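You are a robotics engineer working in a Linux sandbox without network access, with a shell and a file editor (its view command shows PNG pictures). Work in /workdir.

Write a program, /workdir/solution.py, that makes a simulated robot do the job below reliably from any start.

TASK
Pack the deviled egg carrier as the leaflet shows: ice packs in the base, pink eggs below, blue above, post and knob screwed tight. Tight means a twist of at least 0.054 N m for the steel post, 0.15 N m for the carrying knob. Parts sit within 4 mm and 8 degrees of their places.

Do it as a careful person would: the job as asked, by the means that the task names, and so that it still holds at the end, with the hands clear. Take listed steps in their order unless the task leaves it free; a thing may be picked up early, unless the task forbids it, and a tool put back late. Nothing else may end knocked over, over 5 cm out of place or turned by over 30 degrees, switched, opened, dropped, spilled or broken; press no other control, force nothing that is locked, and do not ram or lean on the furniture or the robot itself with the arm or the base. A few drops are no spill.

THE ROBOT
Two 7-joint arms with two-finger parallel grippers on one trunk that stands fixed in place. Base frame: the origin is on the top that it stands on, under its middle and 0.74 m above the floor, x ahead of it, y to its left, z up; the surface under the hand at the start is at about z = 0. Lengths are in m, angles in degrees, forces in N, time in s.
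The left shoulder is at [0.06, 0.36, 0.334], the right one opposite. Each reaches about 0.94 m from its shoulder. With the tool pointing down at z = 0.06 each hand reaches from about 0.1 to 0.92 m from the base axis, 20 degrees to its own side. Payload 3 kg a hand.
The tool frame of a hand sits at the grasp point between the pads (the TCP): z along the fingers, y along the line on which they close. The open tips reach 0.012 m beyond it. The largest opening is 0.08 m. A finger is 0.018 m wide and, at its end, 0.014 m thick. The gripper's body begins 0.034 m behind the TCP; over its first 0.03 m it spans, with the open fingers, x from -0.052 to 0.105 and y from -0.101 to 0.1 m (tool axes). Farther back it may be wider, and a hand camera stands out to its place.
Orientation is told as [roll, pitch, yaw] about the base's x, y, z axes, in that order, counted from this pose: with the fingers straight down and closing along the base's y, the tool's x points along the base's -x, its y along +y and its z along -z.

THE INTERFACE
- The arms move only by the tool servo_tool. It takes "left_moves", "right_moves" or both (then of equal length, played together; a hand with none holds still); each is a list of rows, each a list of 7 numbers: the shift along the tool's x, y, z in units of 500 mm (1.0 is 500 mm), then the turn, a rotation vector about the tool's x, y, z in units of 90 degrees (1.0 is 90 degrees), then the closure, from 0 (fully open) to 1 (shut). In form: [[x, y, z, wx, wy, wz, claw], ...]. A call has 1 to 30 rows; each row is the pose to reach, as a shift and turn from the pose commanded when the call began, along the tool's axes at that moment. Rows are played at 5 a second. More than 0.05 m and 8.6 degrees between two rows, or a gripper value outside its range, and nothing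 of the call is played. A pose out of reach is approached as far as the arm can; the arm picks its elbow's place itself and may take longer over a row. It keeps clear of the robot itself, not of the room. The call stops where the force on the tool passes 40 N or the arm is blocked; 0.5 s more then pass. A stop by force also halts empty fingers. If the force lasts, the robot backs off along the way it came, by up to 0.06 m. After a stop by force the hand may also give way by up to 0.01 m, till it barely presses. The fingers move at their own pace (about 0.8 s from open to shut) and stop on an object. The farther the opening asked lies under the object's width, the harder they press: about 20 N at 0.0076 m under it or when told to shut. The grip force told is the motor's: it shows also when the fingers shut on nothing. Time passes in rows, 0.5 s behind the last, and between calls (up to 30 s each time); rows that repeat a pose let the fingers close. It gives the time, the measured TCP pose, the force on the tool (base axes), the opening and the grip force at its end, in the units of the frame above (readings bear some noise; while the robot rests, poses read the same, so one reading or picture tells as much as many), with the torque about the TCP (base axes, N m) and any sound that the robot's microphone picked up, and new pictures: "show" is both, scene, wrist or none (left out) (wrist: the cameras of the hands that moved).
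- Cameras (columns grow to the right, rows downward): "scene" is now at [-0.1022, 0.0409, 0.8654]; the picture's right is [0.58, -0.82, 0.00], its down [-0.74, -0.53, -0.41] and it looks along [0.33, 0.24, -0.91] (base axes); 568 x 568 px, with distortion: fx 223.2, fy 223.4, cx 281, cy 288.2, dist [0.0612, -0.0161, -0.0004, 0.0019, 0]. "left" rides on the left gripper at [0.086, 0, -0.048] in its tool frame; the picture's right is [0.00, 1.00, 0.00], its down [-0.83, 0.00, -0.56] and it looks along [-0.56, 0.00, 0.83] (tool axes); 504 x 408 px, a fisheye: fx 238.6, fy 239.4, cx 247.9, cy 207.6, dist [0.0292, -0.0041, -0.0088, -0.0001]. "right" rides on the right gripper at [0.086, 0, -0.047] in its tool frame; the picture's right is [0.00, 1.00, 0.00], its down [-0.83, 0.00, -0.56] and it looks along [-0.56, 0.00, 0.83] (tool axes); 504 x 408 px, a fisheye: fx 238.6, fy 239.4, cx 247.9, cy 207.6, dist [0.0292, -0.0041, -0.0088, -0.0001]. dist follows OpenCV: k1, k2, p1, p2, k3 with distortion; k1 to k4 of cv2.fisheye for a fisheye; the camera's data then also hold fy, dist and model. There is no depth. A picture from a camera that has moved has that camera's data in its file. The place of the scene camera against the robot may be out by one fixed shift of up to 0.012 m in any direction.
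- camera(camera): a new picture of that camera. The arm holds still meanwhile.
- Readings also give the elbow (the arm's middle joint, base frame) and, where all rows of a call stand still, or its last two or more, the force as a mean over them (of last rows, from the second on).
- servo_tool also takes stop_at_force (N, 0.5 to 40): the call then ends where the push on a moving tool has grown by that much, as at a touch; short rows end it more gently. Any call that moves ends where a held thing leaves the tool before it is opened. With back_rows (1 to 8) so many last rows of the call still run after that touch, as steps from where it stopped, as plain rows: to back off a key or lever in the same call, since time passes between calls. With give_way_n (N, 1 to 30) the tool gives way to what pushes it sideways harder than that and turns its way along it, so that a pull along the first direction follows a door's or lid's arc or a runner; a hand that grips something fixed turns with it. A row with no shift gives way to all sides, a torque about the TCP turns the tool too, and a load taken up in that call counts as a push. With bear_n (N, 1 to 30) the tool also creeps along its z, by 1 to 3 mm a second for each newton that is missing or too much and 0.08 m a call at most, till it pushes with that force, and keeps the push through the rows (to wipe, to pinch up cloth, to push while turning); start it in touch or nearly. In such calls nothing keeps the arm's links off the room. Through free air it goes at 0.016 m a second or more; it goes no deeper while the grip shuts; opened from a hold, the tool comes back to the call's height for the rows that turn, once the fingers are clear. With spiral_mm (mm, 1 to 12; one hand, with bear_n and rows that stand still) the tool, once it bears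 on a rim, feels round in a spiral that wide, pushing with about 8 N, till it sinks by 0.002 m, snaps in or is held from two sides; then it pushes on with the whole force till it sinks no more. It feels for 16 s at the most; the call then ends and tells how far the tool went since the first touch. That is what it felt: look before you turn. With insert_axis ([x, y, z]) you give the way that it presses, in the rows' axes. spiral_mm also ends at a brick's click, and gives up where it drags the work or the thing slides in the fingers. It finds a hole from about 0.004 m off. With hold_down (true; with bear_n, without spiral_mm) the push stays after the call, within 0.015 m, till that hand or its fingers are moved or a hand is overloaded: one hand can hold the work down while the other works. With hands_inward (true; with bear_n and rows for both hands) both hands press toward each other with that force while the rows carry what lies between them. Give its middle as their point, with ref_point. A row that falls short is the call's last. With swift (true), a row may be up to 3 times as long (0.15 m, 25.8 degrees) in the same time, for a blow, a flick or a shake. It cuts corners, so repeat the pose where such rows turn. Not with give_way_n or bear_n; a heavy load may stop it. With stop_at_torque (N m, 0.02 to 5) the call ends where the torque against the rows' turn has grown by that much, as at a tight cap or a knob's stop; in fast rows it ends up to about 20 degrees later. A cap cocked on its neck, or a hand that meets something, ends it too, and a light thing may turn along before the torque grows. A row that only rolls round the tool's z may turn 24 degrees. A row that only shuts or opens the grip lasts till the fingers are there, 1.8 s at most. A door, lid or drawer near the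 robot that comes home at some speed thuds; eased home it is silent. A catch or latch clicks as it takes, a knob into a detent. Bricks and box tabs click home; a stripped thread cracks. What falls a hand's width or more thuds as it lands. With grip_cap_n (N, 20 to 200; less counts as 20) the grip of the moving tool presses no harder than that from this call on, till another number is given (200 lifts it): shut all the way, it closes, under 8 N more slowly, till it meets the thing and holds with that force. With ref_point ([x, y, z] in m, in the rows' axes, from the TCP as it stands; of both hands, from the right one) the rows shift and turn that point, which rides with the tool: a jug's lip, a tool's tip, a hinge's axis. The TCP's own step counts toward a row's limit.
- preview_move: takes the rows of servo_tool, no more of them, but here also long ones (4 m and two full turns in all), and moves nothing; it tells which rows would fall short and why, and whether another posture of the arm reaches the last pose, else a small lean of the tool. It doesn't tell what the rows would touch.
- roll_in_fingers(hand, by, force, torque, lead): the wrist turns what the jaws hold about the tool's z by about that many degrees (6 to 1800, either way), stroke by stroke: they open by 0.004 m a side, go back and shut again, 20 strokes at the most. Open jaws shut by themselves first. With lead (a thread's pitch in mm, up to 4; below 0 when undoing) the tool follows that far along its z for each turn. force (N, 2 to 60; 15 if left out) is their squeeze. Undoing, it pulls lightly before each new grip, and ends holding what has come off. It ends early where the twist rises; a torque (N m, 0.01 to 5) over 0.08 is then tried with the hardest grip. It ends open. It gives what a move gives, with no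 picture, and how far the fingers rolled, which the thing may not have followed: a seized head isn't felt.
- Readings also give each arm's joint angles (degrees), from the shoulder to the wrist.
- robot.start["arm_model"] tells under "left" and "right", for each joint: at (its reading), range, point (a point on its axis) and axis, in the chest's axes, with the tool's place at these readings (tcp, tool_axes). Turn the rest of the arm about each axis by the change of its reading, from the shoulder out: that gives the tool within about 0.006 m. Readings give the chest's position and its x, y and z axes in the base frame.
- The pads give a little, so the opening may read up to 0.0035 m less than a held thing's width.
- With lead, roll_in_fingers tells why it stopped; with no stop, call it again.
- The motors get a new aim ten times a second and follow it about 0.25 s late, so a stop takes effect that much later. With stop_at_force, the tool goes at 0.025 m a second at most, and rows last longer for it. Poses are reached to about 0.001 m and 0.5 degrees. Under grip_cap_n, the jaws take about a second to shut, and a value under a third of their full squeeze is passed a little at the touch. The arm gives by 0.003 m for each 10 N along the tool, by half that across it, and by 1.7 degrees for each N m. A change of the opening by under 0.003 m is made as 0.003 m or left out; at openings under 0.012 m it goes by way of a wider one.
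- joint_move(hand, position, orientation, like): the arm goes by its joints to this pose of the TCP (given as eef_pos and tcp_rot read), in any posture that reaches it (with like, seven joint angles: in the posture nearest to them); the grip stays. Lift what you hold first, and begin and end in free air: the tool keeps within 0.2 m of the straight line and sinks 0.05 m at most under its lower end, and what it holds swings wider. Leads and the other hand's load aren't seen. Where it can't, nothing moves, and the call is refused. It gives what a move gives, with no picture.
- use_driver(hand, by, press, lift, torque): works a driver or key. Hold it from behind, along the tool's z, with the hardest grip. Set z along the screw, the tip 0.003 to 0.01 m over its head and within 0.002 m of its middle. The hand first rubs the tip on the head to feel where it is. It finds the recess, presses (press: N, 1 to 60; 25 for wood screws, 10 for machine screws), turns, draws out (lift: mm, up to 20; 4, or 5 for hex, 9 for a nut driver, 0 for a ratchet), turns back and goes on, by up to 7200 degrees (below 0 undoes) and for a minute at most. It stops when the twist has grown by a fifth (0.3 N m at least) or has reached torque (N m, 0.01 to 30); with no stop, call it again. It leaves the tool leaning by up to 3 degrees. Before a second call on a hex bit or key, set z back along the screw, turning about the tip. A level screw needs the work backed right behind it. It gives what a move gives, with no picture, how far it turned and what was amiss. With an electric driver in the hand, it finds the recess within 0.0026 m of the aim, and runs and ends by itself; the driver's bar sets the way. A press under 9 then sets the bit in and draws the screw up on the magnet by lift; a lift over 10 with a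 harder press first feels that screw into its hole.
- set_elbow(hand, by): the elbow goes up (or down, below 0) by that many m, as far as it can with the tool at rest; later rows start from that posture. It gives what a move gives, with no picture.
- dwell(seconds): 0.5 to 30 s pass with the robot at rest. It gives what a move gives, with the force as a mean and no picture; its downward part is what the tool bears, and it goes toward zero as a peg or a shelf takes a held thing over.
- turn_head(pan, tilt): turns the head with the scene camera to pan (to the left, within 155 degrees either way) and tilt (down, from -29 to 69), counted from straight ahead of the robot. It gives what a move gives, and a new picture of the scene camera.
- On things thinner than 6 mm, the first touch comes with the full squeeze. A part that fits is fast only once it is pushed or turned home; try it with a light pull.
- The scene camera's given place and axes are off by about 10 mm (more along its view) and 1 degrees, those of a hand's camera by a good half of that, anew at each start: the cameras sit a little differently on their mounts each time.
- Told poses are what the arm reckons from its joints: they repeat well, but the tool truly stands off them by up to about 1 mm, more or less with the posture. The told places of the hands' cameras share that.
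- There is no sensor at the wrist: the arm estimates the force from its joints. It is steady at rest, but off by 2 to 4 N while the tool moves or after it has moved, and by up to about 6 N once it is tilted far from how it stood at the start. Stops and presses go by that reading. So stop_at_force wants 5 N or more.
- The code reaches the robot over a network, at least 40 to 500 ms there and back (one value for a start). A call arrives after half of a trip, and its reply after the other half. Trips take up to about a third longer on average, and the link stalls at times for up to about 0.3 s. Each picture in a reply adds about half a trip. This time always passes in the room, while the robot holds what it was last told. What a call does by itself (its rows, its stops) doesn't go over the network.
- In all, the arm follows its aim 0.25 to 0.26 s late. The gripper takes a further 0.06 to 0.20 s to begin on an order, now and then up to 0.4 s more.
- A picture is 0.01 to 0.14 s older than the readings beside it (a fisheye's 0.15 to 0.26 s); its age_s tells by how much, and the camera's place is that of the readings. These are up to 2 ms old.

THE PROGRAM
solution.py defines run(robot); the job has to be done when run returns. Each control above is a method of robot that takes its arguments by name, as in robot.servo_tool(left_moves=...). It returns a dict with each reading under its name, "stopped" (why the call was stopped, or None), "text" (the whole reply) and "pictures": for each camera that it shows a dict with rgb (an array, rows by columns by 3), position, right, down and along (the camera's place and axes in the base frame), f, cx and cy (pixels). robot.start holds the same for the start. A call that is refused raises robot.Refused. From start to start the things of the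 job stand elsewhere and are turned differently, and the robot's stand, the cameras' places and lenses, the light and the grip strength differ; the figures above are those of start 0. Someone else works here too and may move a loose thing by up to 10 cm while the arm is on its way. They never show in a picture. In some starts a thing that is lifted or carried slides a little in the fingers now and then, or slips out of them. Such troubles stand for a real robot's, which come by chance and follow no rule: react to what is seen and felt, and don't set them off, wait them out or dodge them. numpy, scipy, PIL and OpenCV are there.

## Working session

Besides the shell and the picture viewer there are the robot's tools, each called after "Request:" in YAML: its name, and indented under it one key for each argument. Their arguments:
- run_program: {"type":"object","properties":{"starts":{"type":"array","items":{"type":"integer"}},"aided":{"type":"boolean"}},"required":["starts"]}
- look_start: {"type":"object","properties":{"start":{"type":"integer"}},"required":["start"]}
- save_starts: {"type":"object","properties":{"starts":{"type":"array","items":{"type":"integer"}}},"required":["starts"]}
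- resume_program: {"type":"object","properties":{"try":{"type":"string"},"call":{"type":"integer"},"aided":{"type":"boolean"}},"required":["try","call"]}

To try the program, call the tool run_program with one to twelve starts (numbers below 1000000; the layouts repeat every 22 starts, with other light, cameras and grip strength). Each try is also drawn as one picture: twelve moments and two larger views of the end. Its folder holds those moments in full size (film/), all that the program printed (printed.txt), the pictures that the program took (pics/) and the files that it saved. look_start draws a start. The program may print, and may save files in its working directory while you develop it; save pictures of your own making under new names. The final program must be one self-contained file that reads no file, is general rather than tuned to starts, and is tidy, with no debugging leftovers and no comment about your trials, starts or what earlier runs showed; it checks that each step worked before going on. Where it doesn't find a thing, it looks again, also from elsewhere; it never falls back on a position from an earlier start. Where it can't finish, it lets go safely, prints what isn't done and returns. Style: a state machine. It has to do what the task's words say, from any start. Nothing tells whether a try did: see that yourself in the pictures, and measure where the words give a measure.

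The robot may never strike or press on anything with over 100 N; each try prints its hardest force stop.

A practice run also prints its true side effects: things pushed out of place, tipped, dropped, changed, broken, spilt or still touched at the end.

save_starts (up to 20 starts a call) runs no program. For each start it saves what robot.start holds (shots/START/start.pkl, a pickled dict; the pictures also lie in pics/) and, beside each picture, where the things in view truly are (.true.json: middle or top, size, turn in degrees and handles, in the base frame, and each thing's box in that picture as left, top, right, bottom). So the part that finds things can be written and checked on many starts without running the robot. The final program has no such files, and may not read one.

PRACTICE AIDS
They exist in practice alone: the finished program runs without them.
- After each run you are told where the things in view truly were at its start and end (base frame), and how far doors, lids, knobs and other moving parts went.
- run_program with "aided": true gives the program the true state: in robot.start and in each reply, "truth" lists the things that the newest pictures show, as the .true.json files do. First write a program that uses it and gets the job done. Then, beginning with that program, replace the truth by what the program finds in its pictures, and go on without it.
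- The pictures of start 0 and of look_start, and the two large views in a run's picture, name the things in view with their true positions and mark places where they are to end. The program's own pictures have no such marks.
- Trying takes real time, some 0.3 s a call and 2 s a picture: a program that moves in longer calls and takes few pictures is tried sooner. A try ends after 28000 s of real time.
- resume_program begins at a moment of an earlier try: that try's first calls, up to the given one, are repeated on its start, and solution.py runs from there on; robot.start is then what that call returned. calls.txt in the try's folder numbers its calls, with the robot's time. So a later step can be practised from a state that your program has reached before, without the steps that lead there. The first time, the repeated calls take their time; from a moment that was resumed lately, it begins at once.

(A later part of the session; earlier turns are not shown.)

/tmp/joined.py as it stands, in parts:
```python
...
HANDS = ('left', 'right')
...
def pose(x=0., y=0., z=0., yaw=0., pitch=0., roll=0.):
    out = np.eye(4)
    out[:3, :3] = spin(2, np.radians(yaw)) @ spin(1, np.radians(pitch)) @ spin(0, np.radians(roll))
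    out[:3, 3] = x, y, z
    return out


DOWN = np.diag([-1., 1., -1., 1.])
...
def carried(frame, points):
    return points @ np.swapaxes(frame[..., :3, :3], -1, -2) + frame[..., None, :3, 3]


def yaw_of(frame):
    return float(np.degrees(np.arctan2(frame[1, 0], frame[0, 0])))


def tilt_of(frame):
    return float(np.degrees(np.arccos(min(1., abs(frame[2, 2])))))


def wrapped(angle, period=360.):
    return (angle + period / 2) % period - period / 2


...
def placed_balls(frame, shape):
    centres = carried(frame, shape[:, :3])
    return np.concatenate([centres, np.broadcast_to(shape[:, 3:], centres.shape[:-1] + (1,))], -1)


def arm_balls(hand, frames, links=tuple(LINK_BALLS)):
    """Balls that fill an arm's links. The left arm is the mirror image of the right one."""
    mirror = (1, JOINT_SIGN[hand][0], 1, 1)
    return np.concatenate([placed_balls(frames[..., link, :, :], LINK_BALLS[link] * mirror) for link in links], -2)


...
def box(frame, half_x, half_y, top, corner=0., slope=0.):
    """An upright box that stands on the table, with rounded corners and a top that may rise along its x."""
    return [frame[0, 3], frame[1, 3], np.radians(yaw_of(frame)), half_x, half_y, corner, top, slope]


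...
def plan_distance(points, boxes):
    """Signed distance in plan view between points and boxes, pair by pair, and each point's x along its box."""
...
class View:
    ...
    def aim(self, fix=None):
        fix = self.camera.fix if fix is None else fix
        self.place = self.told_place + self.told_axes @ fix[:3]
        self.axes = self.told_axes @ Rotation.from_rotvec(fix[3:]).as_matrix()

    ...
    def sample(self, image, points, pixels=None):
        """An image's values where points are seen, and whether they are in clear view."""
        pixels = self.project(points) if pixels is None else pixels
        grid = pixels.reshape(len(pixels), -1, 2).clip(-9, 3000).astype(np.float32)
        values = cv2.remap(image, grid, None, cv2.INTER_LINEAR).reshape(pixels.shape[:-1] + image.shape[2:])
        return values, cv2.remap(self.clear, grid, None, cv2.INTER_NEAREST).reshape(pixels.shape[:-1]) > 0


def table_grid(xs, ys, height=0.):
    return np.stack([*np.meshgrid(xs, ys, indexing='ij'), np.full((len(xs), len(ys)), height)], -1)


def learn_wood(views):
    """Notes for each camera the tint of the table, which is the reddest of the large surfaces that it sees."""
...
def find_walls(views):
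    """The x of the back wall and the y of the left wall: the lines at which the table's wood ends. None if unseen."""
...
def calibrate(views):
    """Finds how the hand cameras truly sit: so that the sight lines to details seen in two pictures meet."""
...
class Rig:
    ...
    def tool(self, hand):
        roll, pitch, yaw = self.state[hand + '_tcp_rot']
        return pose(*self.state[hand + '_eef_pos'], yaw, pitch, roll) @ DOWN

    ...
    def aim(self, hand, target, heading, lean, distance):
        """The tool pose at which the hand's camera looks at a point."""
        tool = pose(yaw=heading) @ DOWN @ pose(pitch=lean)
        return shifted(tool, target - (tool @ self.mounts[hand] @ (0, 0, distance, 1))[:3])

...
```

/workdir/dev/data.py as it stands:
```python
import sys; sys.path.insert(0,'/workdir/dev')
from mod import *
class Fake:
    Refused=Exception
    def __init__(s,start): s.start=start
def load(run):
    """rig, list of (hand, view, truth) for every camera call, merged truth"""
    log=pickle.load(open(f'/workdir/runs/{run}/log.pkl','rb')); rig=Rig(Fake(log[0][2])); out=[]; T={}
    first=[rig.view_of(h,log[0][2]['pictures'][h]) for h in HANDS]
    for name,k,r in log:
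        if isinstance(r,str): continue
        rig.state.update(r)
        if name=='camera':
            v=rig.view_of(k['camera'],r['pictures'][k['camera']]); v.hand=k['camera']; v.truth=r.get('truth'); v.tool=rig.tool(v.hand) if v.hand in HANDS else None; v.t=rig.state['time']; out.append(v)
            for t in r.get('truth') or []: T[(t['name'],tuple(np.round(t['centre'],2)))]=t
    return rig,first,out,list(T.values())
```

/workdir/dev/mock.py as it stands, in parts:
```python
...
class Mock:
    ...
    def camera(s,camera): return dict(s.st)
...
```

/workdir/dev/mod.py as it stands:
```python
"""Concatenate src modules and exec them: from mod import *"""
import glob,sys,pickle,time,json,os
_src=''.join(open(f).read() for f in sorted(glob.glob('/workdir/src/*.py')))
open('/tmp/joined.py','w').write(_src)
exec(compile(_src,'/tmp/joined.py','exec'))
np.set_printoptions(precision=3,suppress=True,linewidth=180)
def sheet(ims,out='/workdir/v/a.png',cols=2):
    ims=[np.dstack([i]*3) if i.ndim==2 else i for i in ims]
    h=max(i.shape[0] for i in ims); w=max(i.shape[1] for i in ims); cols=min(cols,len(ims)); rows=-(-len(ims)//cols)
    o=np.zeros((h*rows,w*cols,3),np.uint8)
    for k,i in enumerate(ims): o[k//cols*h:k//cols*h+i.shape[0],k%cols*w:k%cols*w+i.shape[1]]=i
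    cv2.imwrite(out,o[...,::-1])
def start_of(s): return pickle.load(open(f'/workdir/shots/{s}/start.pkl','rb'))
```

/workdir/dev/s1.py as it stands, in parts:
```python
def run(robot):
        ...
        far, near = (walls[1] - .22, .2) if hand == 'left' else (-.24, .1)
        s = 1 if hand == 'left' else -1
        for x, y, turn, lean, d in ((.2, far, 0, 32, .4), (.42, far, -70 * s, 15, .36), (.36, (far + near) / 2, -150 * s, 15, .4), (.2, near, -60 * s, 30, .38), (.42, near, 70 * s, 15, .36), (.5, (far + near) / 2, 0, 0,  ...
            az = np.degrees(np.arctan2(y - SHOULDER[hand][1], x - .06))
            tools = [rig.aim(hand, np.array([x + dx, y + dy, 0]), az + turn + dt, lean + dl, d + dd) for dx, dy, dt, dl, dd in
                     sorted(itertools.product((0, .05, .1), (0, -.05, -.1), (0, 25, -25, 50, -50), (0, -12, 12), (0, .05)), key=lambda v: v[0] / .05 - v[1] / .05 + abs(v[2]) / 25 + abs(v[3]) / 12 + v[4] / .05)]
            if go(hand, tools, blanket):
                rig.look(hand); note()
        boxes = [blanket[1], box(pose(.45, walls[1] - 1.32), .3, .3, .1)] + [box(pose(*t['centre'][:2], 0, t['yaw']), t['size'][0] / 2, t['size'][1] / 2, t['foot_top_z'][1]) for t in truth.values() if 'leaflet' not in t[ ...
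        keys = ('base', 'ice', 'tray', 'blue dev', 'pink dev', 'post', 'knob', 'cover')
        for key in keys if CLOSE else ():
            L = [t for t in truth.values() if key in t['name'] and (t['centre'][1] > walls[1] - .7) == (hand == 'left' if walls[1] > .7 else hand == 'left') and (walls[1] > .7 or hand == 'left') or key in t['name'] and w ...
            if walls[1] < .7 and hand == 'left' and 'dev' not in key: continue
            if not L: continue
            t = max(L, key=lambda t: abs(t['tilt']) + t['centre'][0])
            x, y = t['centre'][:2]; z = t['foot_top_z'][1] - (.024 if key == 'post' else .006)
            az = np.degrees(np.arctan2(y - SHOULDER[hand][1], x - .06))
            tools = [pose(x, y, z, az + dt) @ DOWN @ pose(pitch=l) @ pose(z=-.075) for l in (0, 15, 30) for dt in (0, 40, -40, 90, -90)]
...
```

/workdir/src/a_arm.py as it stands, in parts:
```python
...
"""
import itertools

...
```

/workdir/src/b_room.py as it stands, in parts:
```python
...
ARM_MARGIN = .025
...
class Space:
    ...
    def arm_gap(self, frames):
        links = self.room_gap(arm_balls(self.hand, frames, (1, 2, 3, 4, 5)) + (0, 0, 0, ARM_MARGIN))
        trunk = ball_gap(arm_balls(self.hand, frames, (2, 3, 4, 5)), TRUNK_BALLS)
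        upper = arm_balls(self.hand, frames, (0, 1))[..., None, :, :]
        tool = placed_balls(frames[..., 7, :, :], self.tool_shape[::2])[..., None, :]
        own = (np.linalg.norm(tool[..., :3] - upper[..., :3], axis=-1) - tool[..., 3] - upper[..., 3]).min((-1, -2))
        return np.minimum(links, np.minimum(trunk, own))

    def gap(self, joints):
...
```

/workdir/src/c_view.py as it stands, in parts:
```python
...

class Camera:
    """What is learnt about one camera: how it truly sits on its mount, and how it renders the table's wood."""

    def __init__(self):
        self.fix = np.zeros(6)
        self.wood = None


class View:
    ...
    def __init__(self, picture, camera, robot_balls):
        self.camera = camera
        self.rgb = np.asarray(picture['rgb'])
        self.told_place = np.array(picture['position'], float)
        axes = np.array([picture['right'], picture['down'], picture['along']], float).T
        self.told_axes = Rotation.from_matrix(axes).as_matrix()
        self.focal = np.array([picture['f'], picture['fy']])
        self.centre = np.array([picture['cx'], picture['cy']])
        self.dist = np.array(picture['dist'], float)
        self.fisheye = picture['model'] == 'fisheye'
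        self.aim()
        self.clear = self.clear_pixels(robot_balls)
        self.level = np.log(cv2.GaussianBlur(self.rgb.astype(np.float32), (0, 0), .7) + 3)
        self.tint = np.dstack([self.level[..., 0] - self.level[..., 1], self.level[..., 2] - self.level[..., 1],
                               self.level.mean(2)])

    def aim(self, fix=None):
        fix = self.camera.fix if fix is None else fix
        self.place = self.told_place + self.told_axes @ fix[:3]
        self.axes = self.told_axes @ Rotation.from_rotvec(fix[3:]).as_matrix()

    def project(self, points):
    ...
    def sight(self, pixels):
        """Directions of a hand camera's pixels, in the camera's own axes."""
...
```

```bash
cd /workdir && python3 - <<'E'
s=open('src/b_room.py').read()
old=s[s.index("        upper = arm_balls(self.hand, frames, (0, 1))"):s.index("        return np.minimum(links, np.minimum(trunk, own))")]
new='''        upper = arm_balls(self.hand, frames, (0, 1))[..., None, :, :]
        outer = np.concatenate([arm_balls(self.hand, frames, (4, 5)) + (0, 0, 0, ARM_MARGIN),
                                placed_balls(frames[..., 7, :, :], self.tool_shape[::2])], -2)[..., None, :]
        own = (np.linalg.norm(outer[..., :3] - upper[..., :3], axis=-1) - outer[..., 3] - upper[..., 3]).min((-1, -2))
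'''
s=s.replace(old,new); open('src/b_room.py','w').write(s)
E
cat >> dev/data.py <<'E'
RUNS=sorted(os.path.basename(os.path.dirname(f)) for f in glob.glob('/workdir/runs/02[45]*/log.pkl'))
def ready(run):
    rig,first,V,T=load(run); f=f'/workdir/runs/{run}/fix.pkl'; S=[v for v in V if v.tool[2,3]>.24]
    if not os.path.exists(f):
        calibrate(S); pickle.dump({h:rig.cameras[h].fix for h in HANDS},open(f,'wb'))
    for h,x in pickle.load(open(f,'rb')).items(): rig.cameras[h].fix=x
    for v in V+first: v.aim()
    learn_wood(S)
    return rig,S,[v for v in V if v.tool[2,3]<=.24],T
E
python3 - <<'E'
import sys; sys.path.insert(0,'/workdir/dev')
from data import *
D={}
def ring(a,b,z,n=12): t=np.arange(n)*2*np.pi/n; return np.c_[a*np.cos(t),b*np.sin(t),np.full(n,z)]
g=lambda hx,hy,z:table_grid(np.linspace(-hx,hx,5),np.linspace(-hy,hy,5),z).reshape(-1,3)
for run in RUNS:
    rig,S,C,T=ready(run); print(run,[rig.cameras[h].wood for h in HANDS],find_walls(S),sorted({t['name'] for t in T if 'egg' not in t['name'] and not any(k in t['name'] for k in('base','ice','post','knob','cover'))}))
    for v in S+C:
        for t in v.truth:
            n=t['name']; F=pose(*t['centre'][:2],t['foot_top_z'][0],t['yaw'])
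            if t['tilt']: continue
            L={'base':[('teal',g(.06,.05,.015))],'knob':[('knob',ring(.008,.008,.028))],'ice':[('navy',g(.045,.006,.018))],'tray':[('white',g(.06,.05,.004))],'pink dev':[('pink',ring(.022,.016,.016)),('yolk',ring(.004,.004,.026))],'blue dev':[('blue',ring(.022,.016,.016))],
               'cover':[('haze',g(.06,.05,.05))],'post':[('block',ring(.02,.02,.026))],'board':[('board',g(.12,.06,.01))]}
            for k,l in L.items():
                if k in n:
                    for c,P in l:
                        val,ok=v.sample(v.tint,carried(F,P)); D.setdefault(c,[]).append(val[ok]-v.camera.wood)
        val,ok=v.sample(v.tint,table_grid(np.arange(.05,.5,.03),np.arange(-.35,.55,.03))); D.setdefault('table',[]).append(val[ok]-v.camera.wood)
ims=[]
for c,l in D.items():
    a=np.vstack(l); print(c,len(a),np.percentile(a,(10,50,90),axis=0).T.round(2).tolist())
    H=np.histogram2d(a[:,1],a[:,0],bins=(90,80),range=((-1.5,2.1),(-2.2,1.)))[0][::-1]
    im=cv2.resize(np.uint8(255*(H/H.max())**.35),None,fx=4,fy=4,interpolation=cv2.INTER_NEAREST); im=np.dstack([im]*3)
    for x in np.arange(-2,1,.5): cv2.line(im,(int((x+2.2)*100),0),(int((x+2.2)*100),360),(255,0,0) if x==0 else (0,70,0))
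    for y in np.arange(-1,2.1,.5): cv2.line(im,(0,int((2.1-y)*100)),(320,int((2.1-y)*100)),(255,0,0) if y==0 else (0,70,0))
    cv2.putText(im,c,(5,350),0,.7,(255,255,0),2); ims.append(im)
sheet(ims,cols=4); pickle.dump({c:np.vstack(l) for c,l in D.items()},open('dev/tints.pkl','wb'))
E
```

```text
024_start0 [array([ 0.275, -0.507,  4.387]), array([ 0.275, -0.536,  4.383])] [0.723 0.915] ['blue dye cup', 'drip rack', 'green dye cup', 'leaflet', 'red dye cup', 'serving board', 'wooden block', 'yellow dye cup']
024_start17 [array([ 0.34 , -0.405,  4.429]), array([ 0.352, -0.458,  4.448])] [0.672 0.564] []
024_start7 [array([ 0.251, -0.386,  4.39 ]), array([ 0.266, -0.41 ,  4.328])] [0.723 0.612] ['blue dye cup', 'serving board', 'wooden block']
025_start1 [array([ 0.254, -0.423,  4.233]), array([ 0.224, -0.419,  4.177])] [0.672 0.615] []
025_start12 [array([ 0.214, -0.366,  4.497]), array([ 0.258, -0.439,  4.399])] [0.726 0.816] ['blue dye cup', 'green dye cup', 'leaflet', 'red dye cup', 'serving board', 'wooden block', 'yellow dye cup']
025_start13 [array([ 0.207, -0.486,  4.532]), array([ 0.276, -0.492,  4.579])] [0.726 0.615] ['blue dye cup', 'red dye cup', 'serving board', 'wooden block']
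025_start15 [array([ 0.299, -0.428,  4.697]), array([ 0.258, -0.44 ,  4.413])] [0.72  1.014] ['blue dye cup', 'drip rack', 'leaflet', 'red dye cup', 'serving board', 'wooden block', 'yellow dye cup']
025_start19 [array([ 0.278, -0.449,  4.422]), array([ 0.277, -0.462,  4.3  ])] [0.723 0.915] ['blue dye cup', 'leaflet', 'red dye cup', 'serving board', 'wooden block', 'yellow dye cup']
025_start2 [array([ 0.3  , -0.341,  4.271]), array([ 0.225, -0.347,  4.293])] [0.723 0.915] ['blue dye cup', 'drip rack', 'green dye cup', 'leaflet', 'serving board', 'wooden block', 'yellow dye cup']
025_start3 [array([ 0.181, -0.425,  4.596]), array([ 0.266, -0.482,  4.315])] [0.72  0.909] ['blue dye cup', 'drip rack', 'green dye cup', 'leaflet', 'red dye cup', 'serving board', 'wooden block', 'yellow dye cup']
025_start5 [array([ 0.321, -0.427,  4.397]), array([ 0.342, -0.495,  4.452])] [0.726 0.615] []
025_start8 [array([ 0.269, -0.377,  4.436]), array([ 0.365, -0.482,  4.074])] [0.72  0.612] []
025_start9 [array([ 0.272, -0.458,  4.642]), array([ 0.283, -0.493,  4.508])] [0.723 0.612] []
teal 4131 [[-1.29, -0.98, -0.57], [0.28, 0.36, 0.39], [-0.68, 0.15, 0.47]]
navy 8664 [[-0.88, -0.78, -0.59], [0.9, 1.04, 1.1], [-0.3, 0.17, 0.35]]
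white 8184 [[-0.29, -0.26, -0.23], [0.24, 0.32, 0.38], [0.39, 0.87, 1.05]]
pink 5674 [[-0.01, 0.18, 0.27], [0.01, 0.48, 0.54], [0.22, 0.61, 0.79]]
yolk 5523 [[-0.14, -0.07, -0.03], [-0.72, -0.5, -0.25], [0.08, 0.5, 0.66]]
blue 5308 [[-0.65, -0.54, -0.23], [0.17, 0.59, 0.65], [0.21, 0.56, 0.74]]
haze 3025 [[-0.3, -0.25, -0.2], [0.14, 0.25, 0.3], [-0.03, 0.27, 0.47]]
block 1253 [[-0.09, -0.05, 0.0], [-0.2, -0.07, 0.03], [-0.03, 0.42, 0.61]]
knob 1360 [[-1.24, -1.09, -0.72], [0.25, 0.31, 0.36], [-0.04, 0.29, 0.57]]
table 64069 [[-0.6, -0.06, 0.03], [-0.15, 0.07, 0.36], [-0.4, 0.13, 0.67]]
board 367 [[-0.48, -0.03, 0.05], [-0.06, 0.01, 0.24], [-0.76, 0.17, 0.56]]
```

View /workdir/v/a.png

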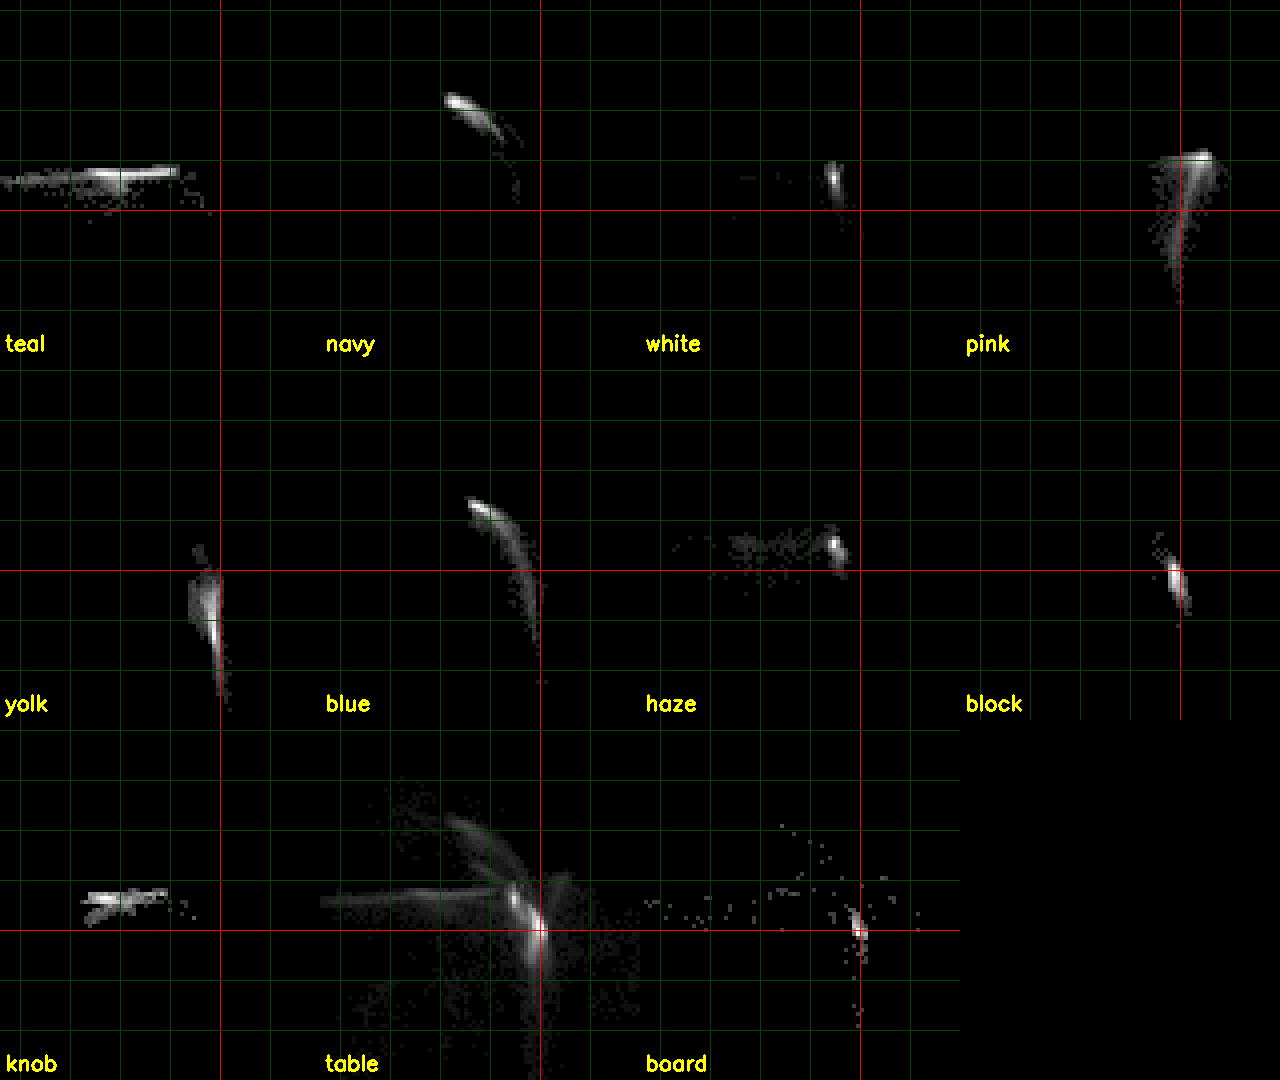

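```bash
cd /workdir && python3 - <<'E'
s=open('src/c_view.py').read()
s=s.replace('''class Camera:
''','''# Each material's range of tints, as log(red / green) and log(blue / green) counted from the table's wood.
TINTS = {'wood': ((.03, .03), (-.09, -.3)), 'white': ((-.27, .37), (-.24, .18)), 'teal': ((-.52, .37), (-2.5, .2)),
         'navy': ((-.68, .95), (-1., 1.2)), 'blue': ((-.47, .56), (-.68, .68)), 'pink': ((.04, .47), (.3, .56)),
         'yolk': ((-.08, -.5), (0, -1.5)), 'red': ((.6, -.1), (2., .2)), 'green': ((-.7, -.4), (-1.8, -.5))}


class Camera:
''',1)
old=s[s.index("        self.level = np.log("):s.index("    def aim(")]
s=s.replace(old,'''        red, green, blue = cv2.split(np.log(cv2.GaussianBlur(self.rgb.astype(np.float32), (0, 0), .7) + 3))
        self.tint = np.dstack([red - green, blue - green, (red + green + blue) / 3])
        self.shares = None

    def likeness(self, look):
        """An image that is about 1 higher on surfaces of that look than beside them."""
        if look in ('pale', 'dark'):
            return self.tint[..., 2] * (3 if look == 'pale' else -2)
        if self.shares is None:
            tints = self.tint[..., :2] - self.camera.wood[:2].astype(np.float32)
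            weights = []
            for start, end in np.float32(list(TINTS.values())):
                along = ((tints - start) @ (end - start) / ((end - start) ** 2).sum()).clip(0, 1)
                miss = ((tints - start - along[..., None] * (end - start)) ** 2).sum(-1)
                weights.append(1 / (miss + .003) ** 2)
            self.shares = dict(zip(TINTS, np.uint8(255 * (weights / np.sum(weights, 0)))))
        return sum(self.shares[name] / np.float32(255) for name in look.split())

''')
open('src/c_view.py','w').write(s)
E
cat > src/d_parts.py <<'E'


# ---------------------------------------------------------------------------------------------------------------------
# The things on the table. Each has its origin in the middle of its underside, with x along its length.
# ---------------------------------------------------------------------------------------------------------------------

def slab(half_x, half_y, corner, *heights):
    """The corner points of a rounded rectangle, at each of some heights."""
    turns = np.radians([quarter + part for quarter in range(0, 360, 90) for part in np.linspace(.1, 89.9, 7)])
    ring = np.column_stack([np.cos(turns), np.sin(turns)])
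    ring = ring * corner + np.sign(ring) * (half_x - corner, half_y - corner)
    return np.vstack([np.column_stack([ring, np.full(len(ring), height)]) for height in heights])


def drum(radius, *heights):
    return slab(radius, radius, radius, *heights)


EGG_WHITE = np.vstack([drum(share, height) * (.027, .0205, 1)
                       for share, height in ((.45, 0), (.75, .004), (.93, .009), (1, .0145), (.97, .0165))])


@dataclass(frozen=True, eq=False)
class Kind:
    name: str
    tiers: tuple    # what it fills, as boxes: half length, half width, top, corner radius
    outlines: tuple  # how it looks, as convex pieces: points, look
    mark: tuple     # how it shows from above: height, half length, half width, corner radius, look
    turns: int = 2  # how often it is the same in a full turn; 0 if it is round


def egg_kind(colour):
    return Kind(f'{colour} egg', ((.027, .0205, .018, .02), (.013, .013, .031, .013)),
                ((EGG_WHITE, colour),), (.021, .026, .02, .02, f'{colour} yolk'))


BASE = Kind('base', ((.075, .067, .034, .004),), ((slab(.075, .067, .004, 0, .034), 'teal'),),
            (.017, .075, .067, .004, 'teal'))
PACK = Kind('ice pack', ((.057, .015, .02, .002),), ((slab(.057, .015, .002, 0, .02), 'navy blue'),),
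            (.012, .057, .016, .002, 'navy'))
TRAY = Kind('tray', ((.071, .063, .009, .005), (.011, .011, .042, .011)),
            ((slab(.071, .063, .005, 0, .003), 'white'), (drum(.0065, .042), 'dark')), (.003, .071, .063, .005, 'white'))
PINK, BLUE = egg_kind('pink'), egg_kind('blue')
POST = Kind('post', ((.006, .006, .123, .006),), ((drum(.006, .008, .109), 'dark'),), (), 0)
COVER = Kind('cover', ((.079, .071, .093, .004), (.017, .017, .107, .017)),
             ((drum(.017, .093, .107), 'teal'), (slab(.079, .071, .004, 0, .093), 'white')), (.1, .018, .018, .018, 'teal'))
KNOB = Kind('knob', ((.019, .019, .033, .019),), ((drum(.0185, .017, .033), 'teal'),), (.025, .02, .02, .02, 'teal'), 0)
BLOCK = Kind('block', ((.028, .028, .03, .001),), ((slab(.028, .028, .001, .03), 'pale'),), (.03, .028, .028, .001, 'pale'), 4)
BOARD = Kind('board', ((.135, .075, .01, .012),), ((slab(.135, .075, .012, .01), 'pale'),), (.01, .135, .075, .012, 'pale'))
E
cat > src/e_find.py <<'E'


# ---------------------------------------------------------------------------------------------------------------------
# Finding things in pictures
# ---------------------------------------------------------------------------------------------------------------------

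CELL = .003

# How far a pose may be off: metres along the thing's x, y, z and radians about them.
FLAT = np.array([.02, .02, 1e-5, 1e-5, 1e-5, .5])
FREE = np.array([.02, .02, .01, .3, .3, .5])


def outline(view, points, count=64):
    """Points spread round the outline of a convex piece as a view sees it, and the outward direction in the picture."""
    ways = points - view.place
    axes = np.linalg.svd(ways.mean(0)[None])[2]
    seen = ways @ axes.T
    flat = seen[:, 1:] / np.abs(seen[:, :1]).clip(1e-3)
    ring = cv2.convexHull(np.float32(flat * 1000), returnPoints=False)[:, 0]
    corners = points[np.append(ring, ring[0])]
    unit = (corners - view.place) / np.linalg.norm(corners - view.place, axis=1, keepdims=True)
    run = np.append(0, np.cumsum(np.linalg.norm(np.diff(unit, axis=0), axis=1))) * view.focal[0]
    stops = np.linspace(0, run[-1], int(np.clip(run[-1] / 3, 10, count)), endpoint=False)
    behind, here, ahead = (np.column_stack([np.interp(stops + by, run[:-1], column, period=run[-1])
                                            for column in corners[:-1].T]) for by in (-1, 0, 1))
    along = view.project(ahead) - view.project(behind)
    outward = along[:, ::-1] * (1, -1) / np.linalg.norm(along, axis=1, keepdims=True).clip(1e-9)
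    return here, outward * np.sign((outward * (view.project(here) - view.project(points.mean(0)))).sum())


def edges(view, image, points, outward, reach):
    """Across each outline point, the offset in pixels at which a look ends (NaN if nowhere), and if it is in view."""
    offsets = np.arange(-reach - 3, reach + 3.1, .5)
    pixels = view.project(points)[:, None] + offsets[:, None] * outward[:, None]
    values, seen = view.sample(image, None, pixels)
    seen = seen[:, np.abs(offsets) < 3.1].all(1)
    drop = np.minimum(values[:, :-12], values[:, 3:-9]) - np.maximum(values[:, 9:-3], values[:, 12:])
    slope = values[:, 5:-7] - values[:, 7:-5]
    best = np.argmax((drop.clip(None, .8) + .5 * slope.clip(0, 1)) * np.exp(-.5 * (offsets[6:-6] / reach) ** 2), axis=1)
    rows = np.arange(len(points))
    colours = view.sample(view.rgb.astype(np.float32), None, pixels)[0]
    change = np.linalg.norm(colours[:, 2:] - colours[:, :-2], axis=-1)
    window = best[:, None] + np.arange(1, 10)
    weights = change[rows[:, None], window] ** 3 + 1e-9
    found = (offsets[window + 1] * weights).sum(1) / weights.sum(1)
    return np.where(seen & (drop[rows, best] > .3), found, np.nan), seen


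def nudged(frame, by):
    step = np.eye(4)
    step[:3, :3], step[:3, 3] = cv2.Rodrigues(by[3:])[0], by[:3]
    return frame @ step


def fit(pieces, guess, views, doubt, reaches=(8, 5, 3, 2), hidden=None):
    """Moves a guessed pose till its outlines lie on the edges in the pictures.

    Gives the pose, the share of the outline in view that agrees with it, and how many outline points were in view.
    """
    images = {(view, look): view.likeness(look) for view in views for _, look in pieces}
    by = np.zeros(6)
    for reach in reaches:
        marks, in_view = [], 0
        frame = nudged(guess, by)
        for view, (corners, look) in itertools.product(views, pieces):
            points, outward = outline(view, carried(frame, corners))
            offsets, seen = edges(view, images[view, look], points, outward, reach)
            if hidden is not None:
                seen &= ~hidden(view, points)
            used = seen & ~np.isnan(offsets)
            in_view += seen.sum()
            aims = (view.project(points) * outward).sum(1) + offsets
            marks.append((view, carried(np.linalg.inv(frame), points[used]), outward[used], aims[used]))

        def misses(trial):
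            moved = nudged(guess, trial)
            return np.concatenate([(view.project(carried(moved, own)) * outward).sum(1) - aims
                                   for view, own, outward, aims in marks])

        miss = misses(by)
        slopes = np.column_stack([(misses(by + step) - miss) / 1e-5 for step in np.eye(6) * 1e-5])
        step = np.zeros(6)
        for tolerance in np.geomspace(reach, reach / 4, 5):
            weighted = slopes.T / (1 + ((miss + slopes @ step) / tolerance) ** 2) ** 2 / 4
            step = -np.linalg.solve(weighted @ slopes + np.diag(doubt ** -2), weighted @ miss + by / doubt ** 2)
        by = by + step
    return nudged(guess, by), float((np.abs(misses(by)) < 1.2).sum() / max(in_view, 1)), int(in_view)


def views_of(views, frame, count=6):
    """The nearest views that have a place in clear sight."""
    point = frame[None, :3, 3] + (0, 0, .01)
    views = [view for view in views if view.sample(view.clear, point)[1][0]]
    return sorted(views, key=lambda view: np.linalg.norm(view.place - point))[:count]


def from_above(views, look, xs, ys, height):
    """How like a look each cell of a level plane is, as a mean over the views; and whether any view sees it."""
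    grid = table_grid(xs, ys, height)
    total, weight = np.zeros((2, len(xs), len(ys)), np.float32)
    for view in views:
        values, seen = view.sample(view.likeness(look), grid)
        if look == 'pale':
            on_wood = seen * view.sample(view.likeness('wood yolk'), grid)[0]
            usual = cv2.blur(values * on_wood, (99, 99)) / (cv2.blur(on_wood, (99, 99)) + 1e-6)
            values = ((values - usual) * on_wood).clip(-.5, 1.2)
        nearness = seen * ((view.place[2] - height) / ((grid - view.place) ** 2).sum(-1)) ** 2
        total += values * nearness
        weight += nearness
    return total / (weight + 1e-9), weight > 0


def candidates(kind, views, xs, ys, count):
    """The likeliest poses of a kind of thing lying on the table, by how well its mark fits the views from above."""
    height, half_x, half_y, corner, look = kind.mark
    image, seen = from_above(views, look, xs, ys, height)
    span = np.arange(-(size := int((np.hypot(half_x, half_y) + .02) / CELL)), size + 1) * CELL
    yaws = np.arange(0, 360 / kind.turns, 10 if half_x > .03 else 22.5) if kind.turns and corner < half_x else [0.]
    scores = []
    for yaw in yaws:
        rim = plan_distance(table_grid(span, span), np.array(box(pose(yaw=yaw), half_x, half_y, 0, corner)))[0]
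        inside, around = (rim < 0) & (rim > -.03), (rim > .003) & (rim < .016)
        scores.append(cv2.filter2D(image, -1, inside / inside.sum() - around / around.sum()))
    best, score = np.argmax(scores, 0), np.max(scores, 0) * seen
    found = []
    while len(found) < count and score.max() > .22:
        i, j = np.unravel_index(np.argmax(score), score.shape)
        found.append((pose(xs[i], ys[j], 0, yaws[best[i, j]]), score[i, j]))
        cv2.circle(score, (int(j), int(i)), int(max(1.6 * half_y, .03) / CELL), 0, -1)
    return found
E
sed -i 's/^import itertools$/import itertools\nfrom dataclasses import dataclass/' src/a_arm.py
cat >> dev/data.py <<'E'
KINDS={'carrier base':BASE,'ice pack':PACK,'egg tray':TRAY,'pink deviled egg':PINK,'blue deviled egg':BLUE,'steel post':POST,'clear cover':COVER,'carrying knob':KNOB,'wooden block':BLOCK,'serving board':BOARD}
def tpose(t): return pose(*t['centre'][:2],t['foot_top_z'][0],t['yaw'])
def overlay(v,pieces,F,scale=4,pad=14,size=380):
    P=[outline(v,carried(F,p))[0] for p,_ in pieces]; uv=v.project(np.vstack(P)); lo=uv.min(0)-pad; hi=uv.max(0)+pad; scale=size/(hi-lo).max(); c=(lo+hi)/2
    M=np.array([[scale,0,size/2-c[0]*scale],[0,scale,size/2-c[1]*scale]]); im=cv2.warpAffine(v.rgb,M,(size,size),flags=cv2.INTER_CUBIC)
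    im=np.uint8(255*(im/max(np.percentile(im,99),1)).clip(0,1)**.8)
    for p in uv: cv2.circle(im,tuple(np.int32((M@np.r_[p,1])*16)),20,(255,0,0),-1,cv2.LINE_AA,4)
    return im
E
cat > dev/t_cand.py <<'E'
import sys; sys.path.insert(0,'/workdir/dev')
from data import *
R={}
for run in RUNS:
    rig,S,C,T=ready(run); W=find_walls(S); xs,ys=np.arange(-.02,W[0],CELL),np.arange(-.5,W[1],CELL); t0=time.time()
    for n,k in KINDS.items():
        if k is POST: continue
        tr=[t for t in T if KINDS.get(t['name']) is (POST if k is BLOCK else k)]
        cs=candidates(k,S,xs,ys,len(tr)+2); hit=0
        for F,sc in cs:
            d=min([np.hypot(*(F[:2,3]-t['centre'][:2])) for t in tr]+[9]); ok=d<.015 or (k is BOARD and not tr and F is cs[0][0]); hit+=ok
            R.setdefault((k.name,ok),[]).append((round(float(sc),2),run[9:],*F[:2,3].round(2).tolist()))
        if hit<len(tr): print('missed',run,k.name)
print(time.time()-t0)
for (n,ok),l in sorted(R.items()): print(n,ok,len(l),sorted(l,reverse=not ok)[:4])
E
python3 dev/t_cand.py
```

```text
missed 024_start7 block
missed 025_start1 blue egg
missed 025_start19 block
missed 025_start2 block
2.3855533599853516
base True 13 [(0.76, '0', 0.3, 0.43), (0.77, '2', 0.3, 0.44), (0.77, '5', 0.22, 0.13), (0.77, '8', 0.25, 0.15)]
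block False 29 [(0.65, '15', 0.45, -0.5), (0.63, '12', 0.44, -0.44), (0.63, '1', 0.2, 0.37), (0.62, '1', 0.4, 0.37)]
block True 10 [(0.44, '17', 0.23, -0.25), (0.52, '5', 0.21, -0.25), (0.54, '0', 0.23, 0.07), (0.56, '13', 0.14, -0.13)]
blue egg False 27 [(0.68, '3', 0.27, -0.3), (0.65, '15', 0.27, -0.2), (0.64, '19', 0.27, -0.3), (0.62, '0', 0.27, -0.3)]
blue egg True 52 [(0.48, '19', 0.54, 0.72), (0.51, '15', 0.17, 0.62), (0.53, '1', 0.38, 0.3), (0.53, '12', 0.47, 0.44)]
board False 21 [(0.45, '12', 0.39, -0.45), (0.43, '8', 0.37, -0.48), (0.41, '7', 0.36, -0.48), (0.41, '5', 0.37, -0.47)]
board True 13 [(0.68, '9', 0.35, 0.33), (0.76, '5', 0.35, 0.33), (0.82, '15', 0.35, 0.72), (0.82, '7', 0.35, 0.33)]
cover False 26 [(0.49, '7', 0.69, 0.16), (0.48, '19', 0.72, 0.3), (0.48, '12', 0.7, 0.42), (0.47, '17', 0.12, -0.16)]
cover True 13 [(0.8, '0', 0.55, 0.07), (0.8, '2', 0.47, 0.05), (0.81, '12', 0.5, -0.03), (0.81, '5', 0.53, -0.28)]
ice pack False 26 [(0.56, '8', 0.48, 0.13), (0.56, '5', 0.47, 0.12), (0.56, '19', 0.5, 0.38), (0.55, '8', 0.49, 0.07)]
ice pack True 26 [(0.69, '17', 0.35, 0.09), (0.73, '15', 0.41, 0.53), (0.73, '2', 0.42, 0.42), (0.76, '12', 0.39, 0.34)]
knob False 26 [(0.48, '8', 0.3, 0.21), (0.48, '7', 0.35, 0.21), (0.48, '12', 0.2, 0.3), (0.47, '9', 0.35, 0.2)]
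knob True 13 [(0.84, '2', 0.12, 0.18), (0.86, '15', 0.2, 0.19), (0.87, '1', 0.14, -0.17), (0.87, '5', 0.16, 0.02)]
pink egg False 26 [(0.68, '3', 0.27, -0.3), (0.65, '15', 0.27, -0.2), (0.64, '19', 0.27, -0.3), (0.62, '0', 0.27, -0.3)]
pink egg True 52 [(0.53, '2', 0.52, 0.77), (0.55, '3', 0.18, 0.47), (0.56, '15', 0.13, 0.54), (0.56, '3', 0.15, 0.56)]
tray False 26 [(0.48, '9', 0.54, -0.29), (0.48, '9', -0.02, -0.0), (0.47, '17', -0.02, -0.0), (0.44, '3', 0.58, 0.27)]
tray True 26 [(0.59, '9', 0.2, -0.04), (0.62, '7', 0.27, -0.03), (0.62, '8', 0.27, -0.03), (0.65, '13', 0.27, -0.07)]
```

```bash
cd /workdir && cat > dev/t_close.py <<'E'
import sys; sys.path.insert(0,'/workdir/dev')
from data import *
want=sys.argv[1].split(','); ims=[]; E={}; rng=np.random.default_rng(0)
for run in RUNS:
    rig,S,C,T=ready(run)
    for v in C:
        aim=(v.tool@(0,0,.075,1))[:3]; t=min([t for t in v.truth if t['name'] in KINDS and KINDS[t['name']] not in(BLOCK,BOARD)],key=lambda t:np.hypot(*(aim[:2]-t['centre'][:2]))); k=KINDS[t['name']]
        if k.name.split()[-1] not in want or t['tilt']: continue
        F=tpose(t)
        if k is POST:
            k=BLOCK; F[2,3]=0; F=max([fit(k.outlines,F@pose(yaw=a),[v],FLAT) for a in range(0,90,15)],key=lambda r:r[1])[0]
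        G=F@pose(*rng.normal(0,.0015,2),0,rng.normal(0,2))
        A,q,n=fit(k.outlines,G,[v],FLAT); B,q2,_=fit(k.outlines,G,[v],FREE)
        H=pose(*F[:3,3],yaw_of(v.tool@DOWN)); loc=lambda X:(np.linalg.inv(H)@X)[:3,3]*1000
        E.setdefault(k.name.split()[-1],[]).append([*loc(A)[:2],wrapped(yaw_of(A)-yaw_of(F)),q,*loc(B),tilt_of(B),q2])
        im=overlay(v,k.outlines+(POST.outlines if k is BLOCK else ()),A,size=300); cv2.putText(im,f'{run[9:]} {q:.2f}',(3,15),0,.5,(255,255,0)); ims.append((k.name.split()[-1],im))
for k,e in E.items(): e=np.array(e); print(k,len(e),'mean',e.mean(0).round(2),'sd',e.std(0).round(2),'minq',e[:,3].min().round(2))
n=int(sys.argv[2]); sheet([im for k in E for im in [i for kk,i in ims if kk==k][:n]],cols=6)
E
python3 dev/t_close.py base,pack,tray,egg,post,knob,cover 4
```

```text
base 13 mean [ 0.93  0.22  0.01  0.81  0.78  0.21 -0.22  0.73  0.95] sd [0.81 0.83 0.29 0.16 0.72 0.72 1.25 0.27 0.03] minq 0.53
pack 13 mean [ 1.87  0.15 -1.57  0.41  5.47 -1.65 -4.16 16.37  0.86] sd [0.76 0.85 1.93 0.05 2.43 1.56 1.35 4.73 0.02] minq 0.33
tray 13 mean [ 0.49  0.14 -0.21  0.79  0.26  0.09  0.91  0.28  0.97] sd [0.8  0.71 0.66 0.17 0.84 0.55 1.34 0.15 0.03] minq 0.52
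egg 15 mean [ 1.88 -0.32 -1.19  0.68  0.48 -0.19  1.88  2.93  0.74] sd [1.09 0.67 3.08 0.3  1.38 0.8  1.26 1.51 0.31] minq 0.0
block 13 mean [  0.13   0.31   0.06   0.47  -0.44  -0.24 -12.6    6.24   0.87] sd [0.43 1.05 0.11 0.02 2.19 2.27 4.62 2.74 0.15] minq 0.41
knob 10 mean [-0.05  0.67 -1.58  0.61  2.17  1.54 -3.3   7.56  0.79] sd [1.76 0.63 4.58 0.16 3.46 1.33 2.08 7.03 0.11] minq 0.36
cover 12 mean [ 1.86  0.8   0.16  0.46  3.96  1.25 -1.4   2.3   0.61] sd [0.99 0.61 1.86 0.04 3.1  2.05 2.43 1.26 0.07] minq 0.39
```

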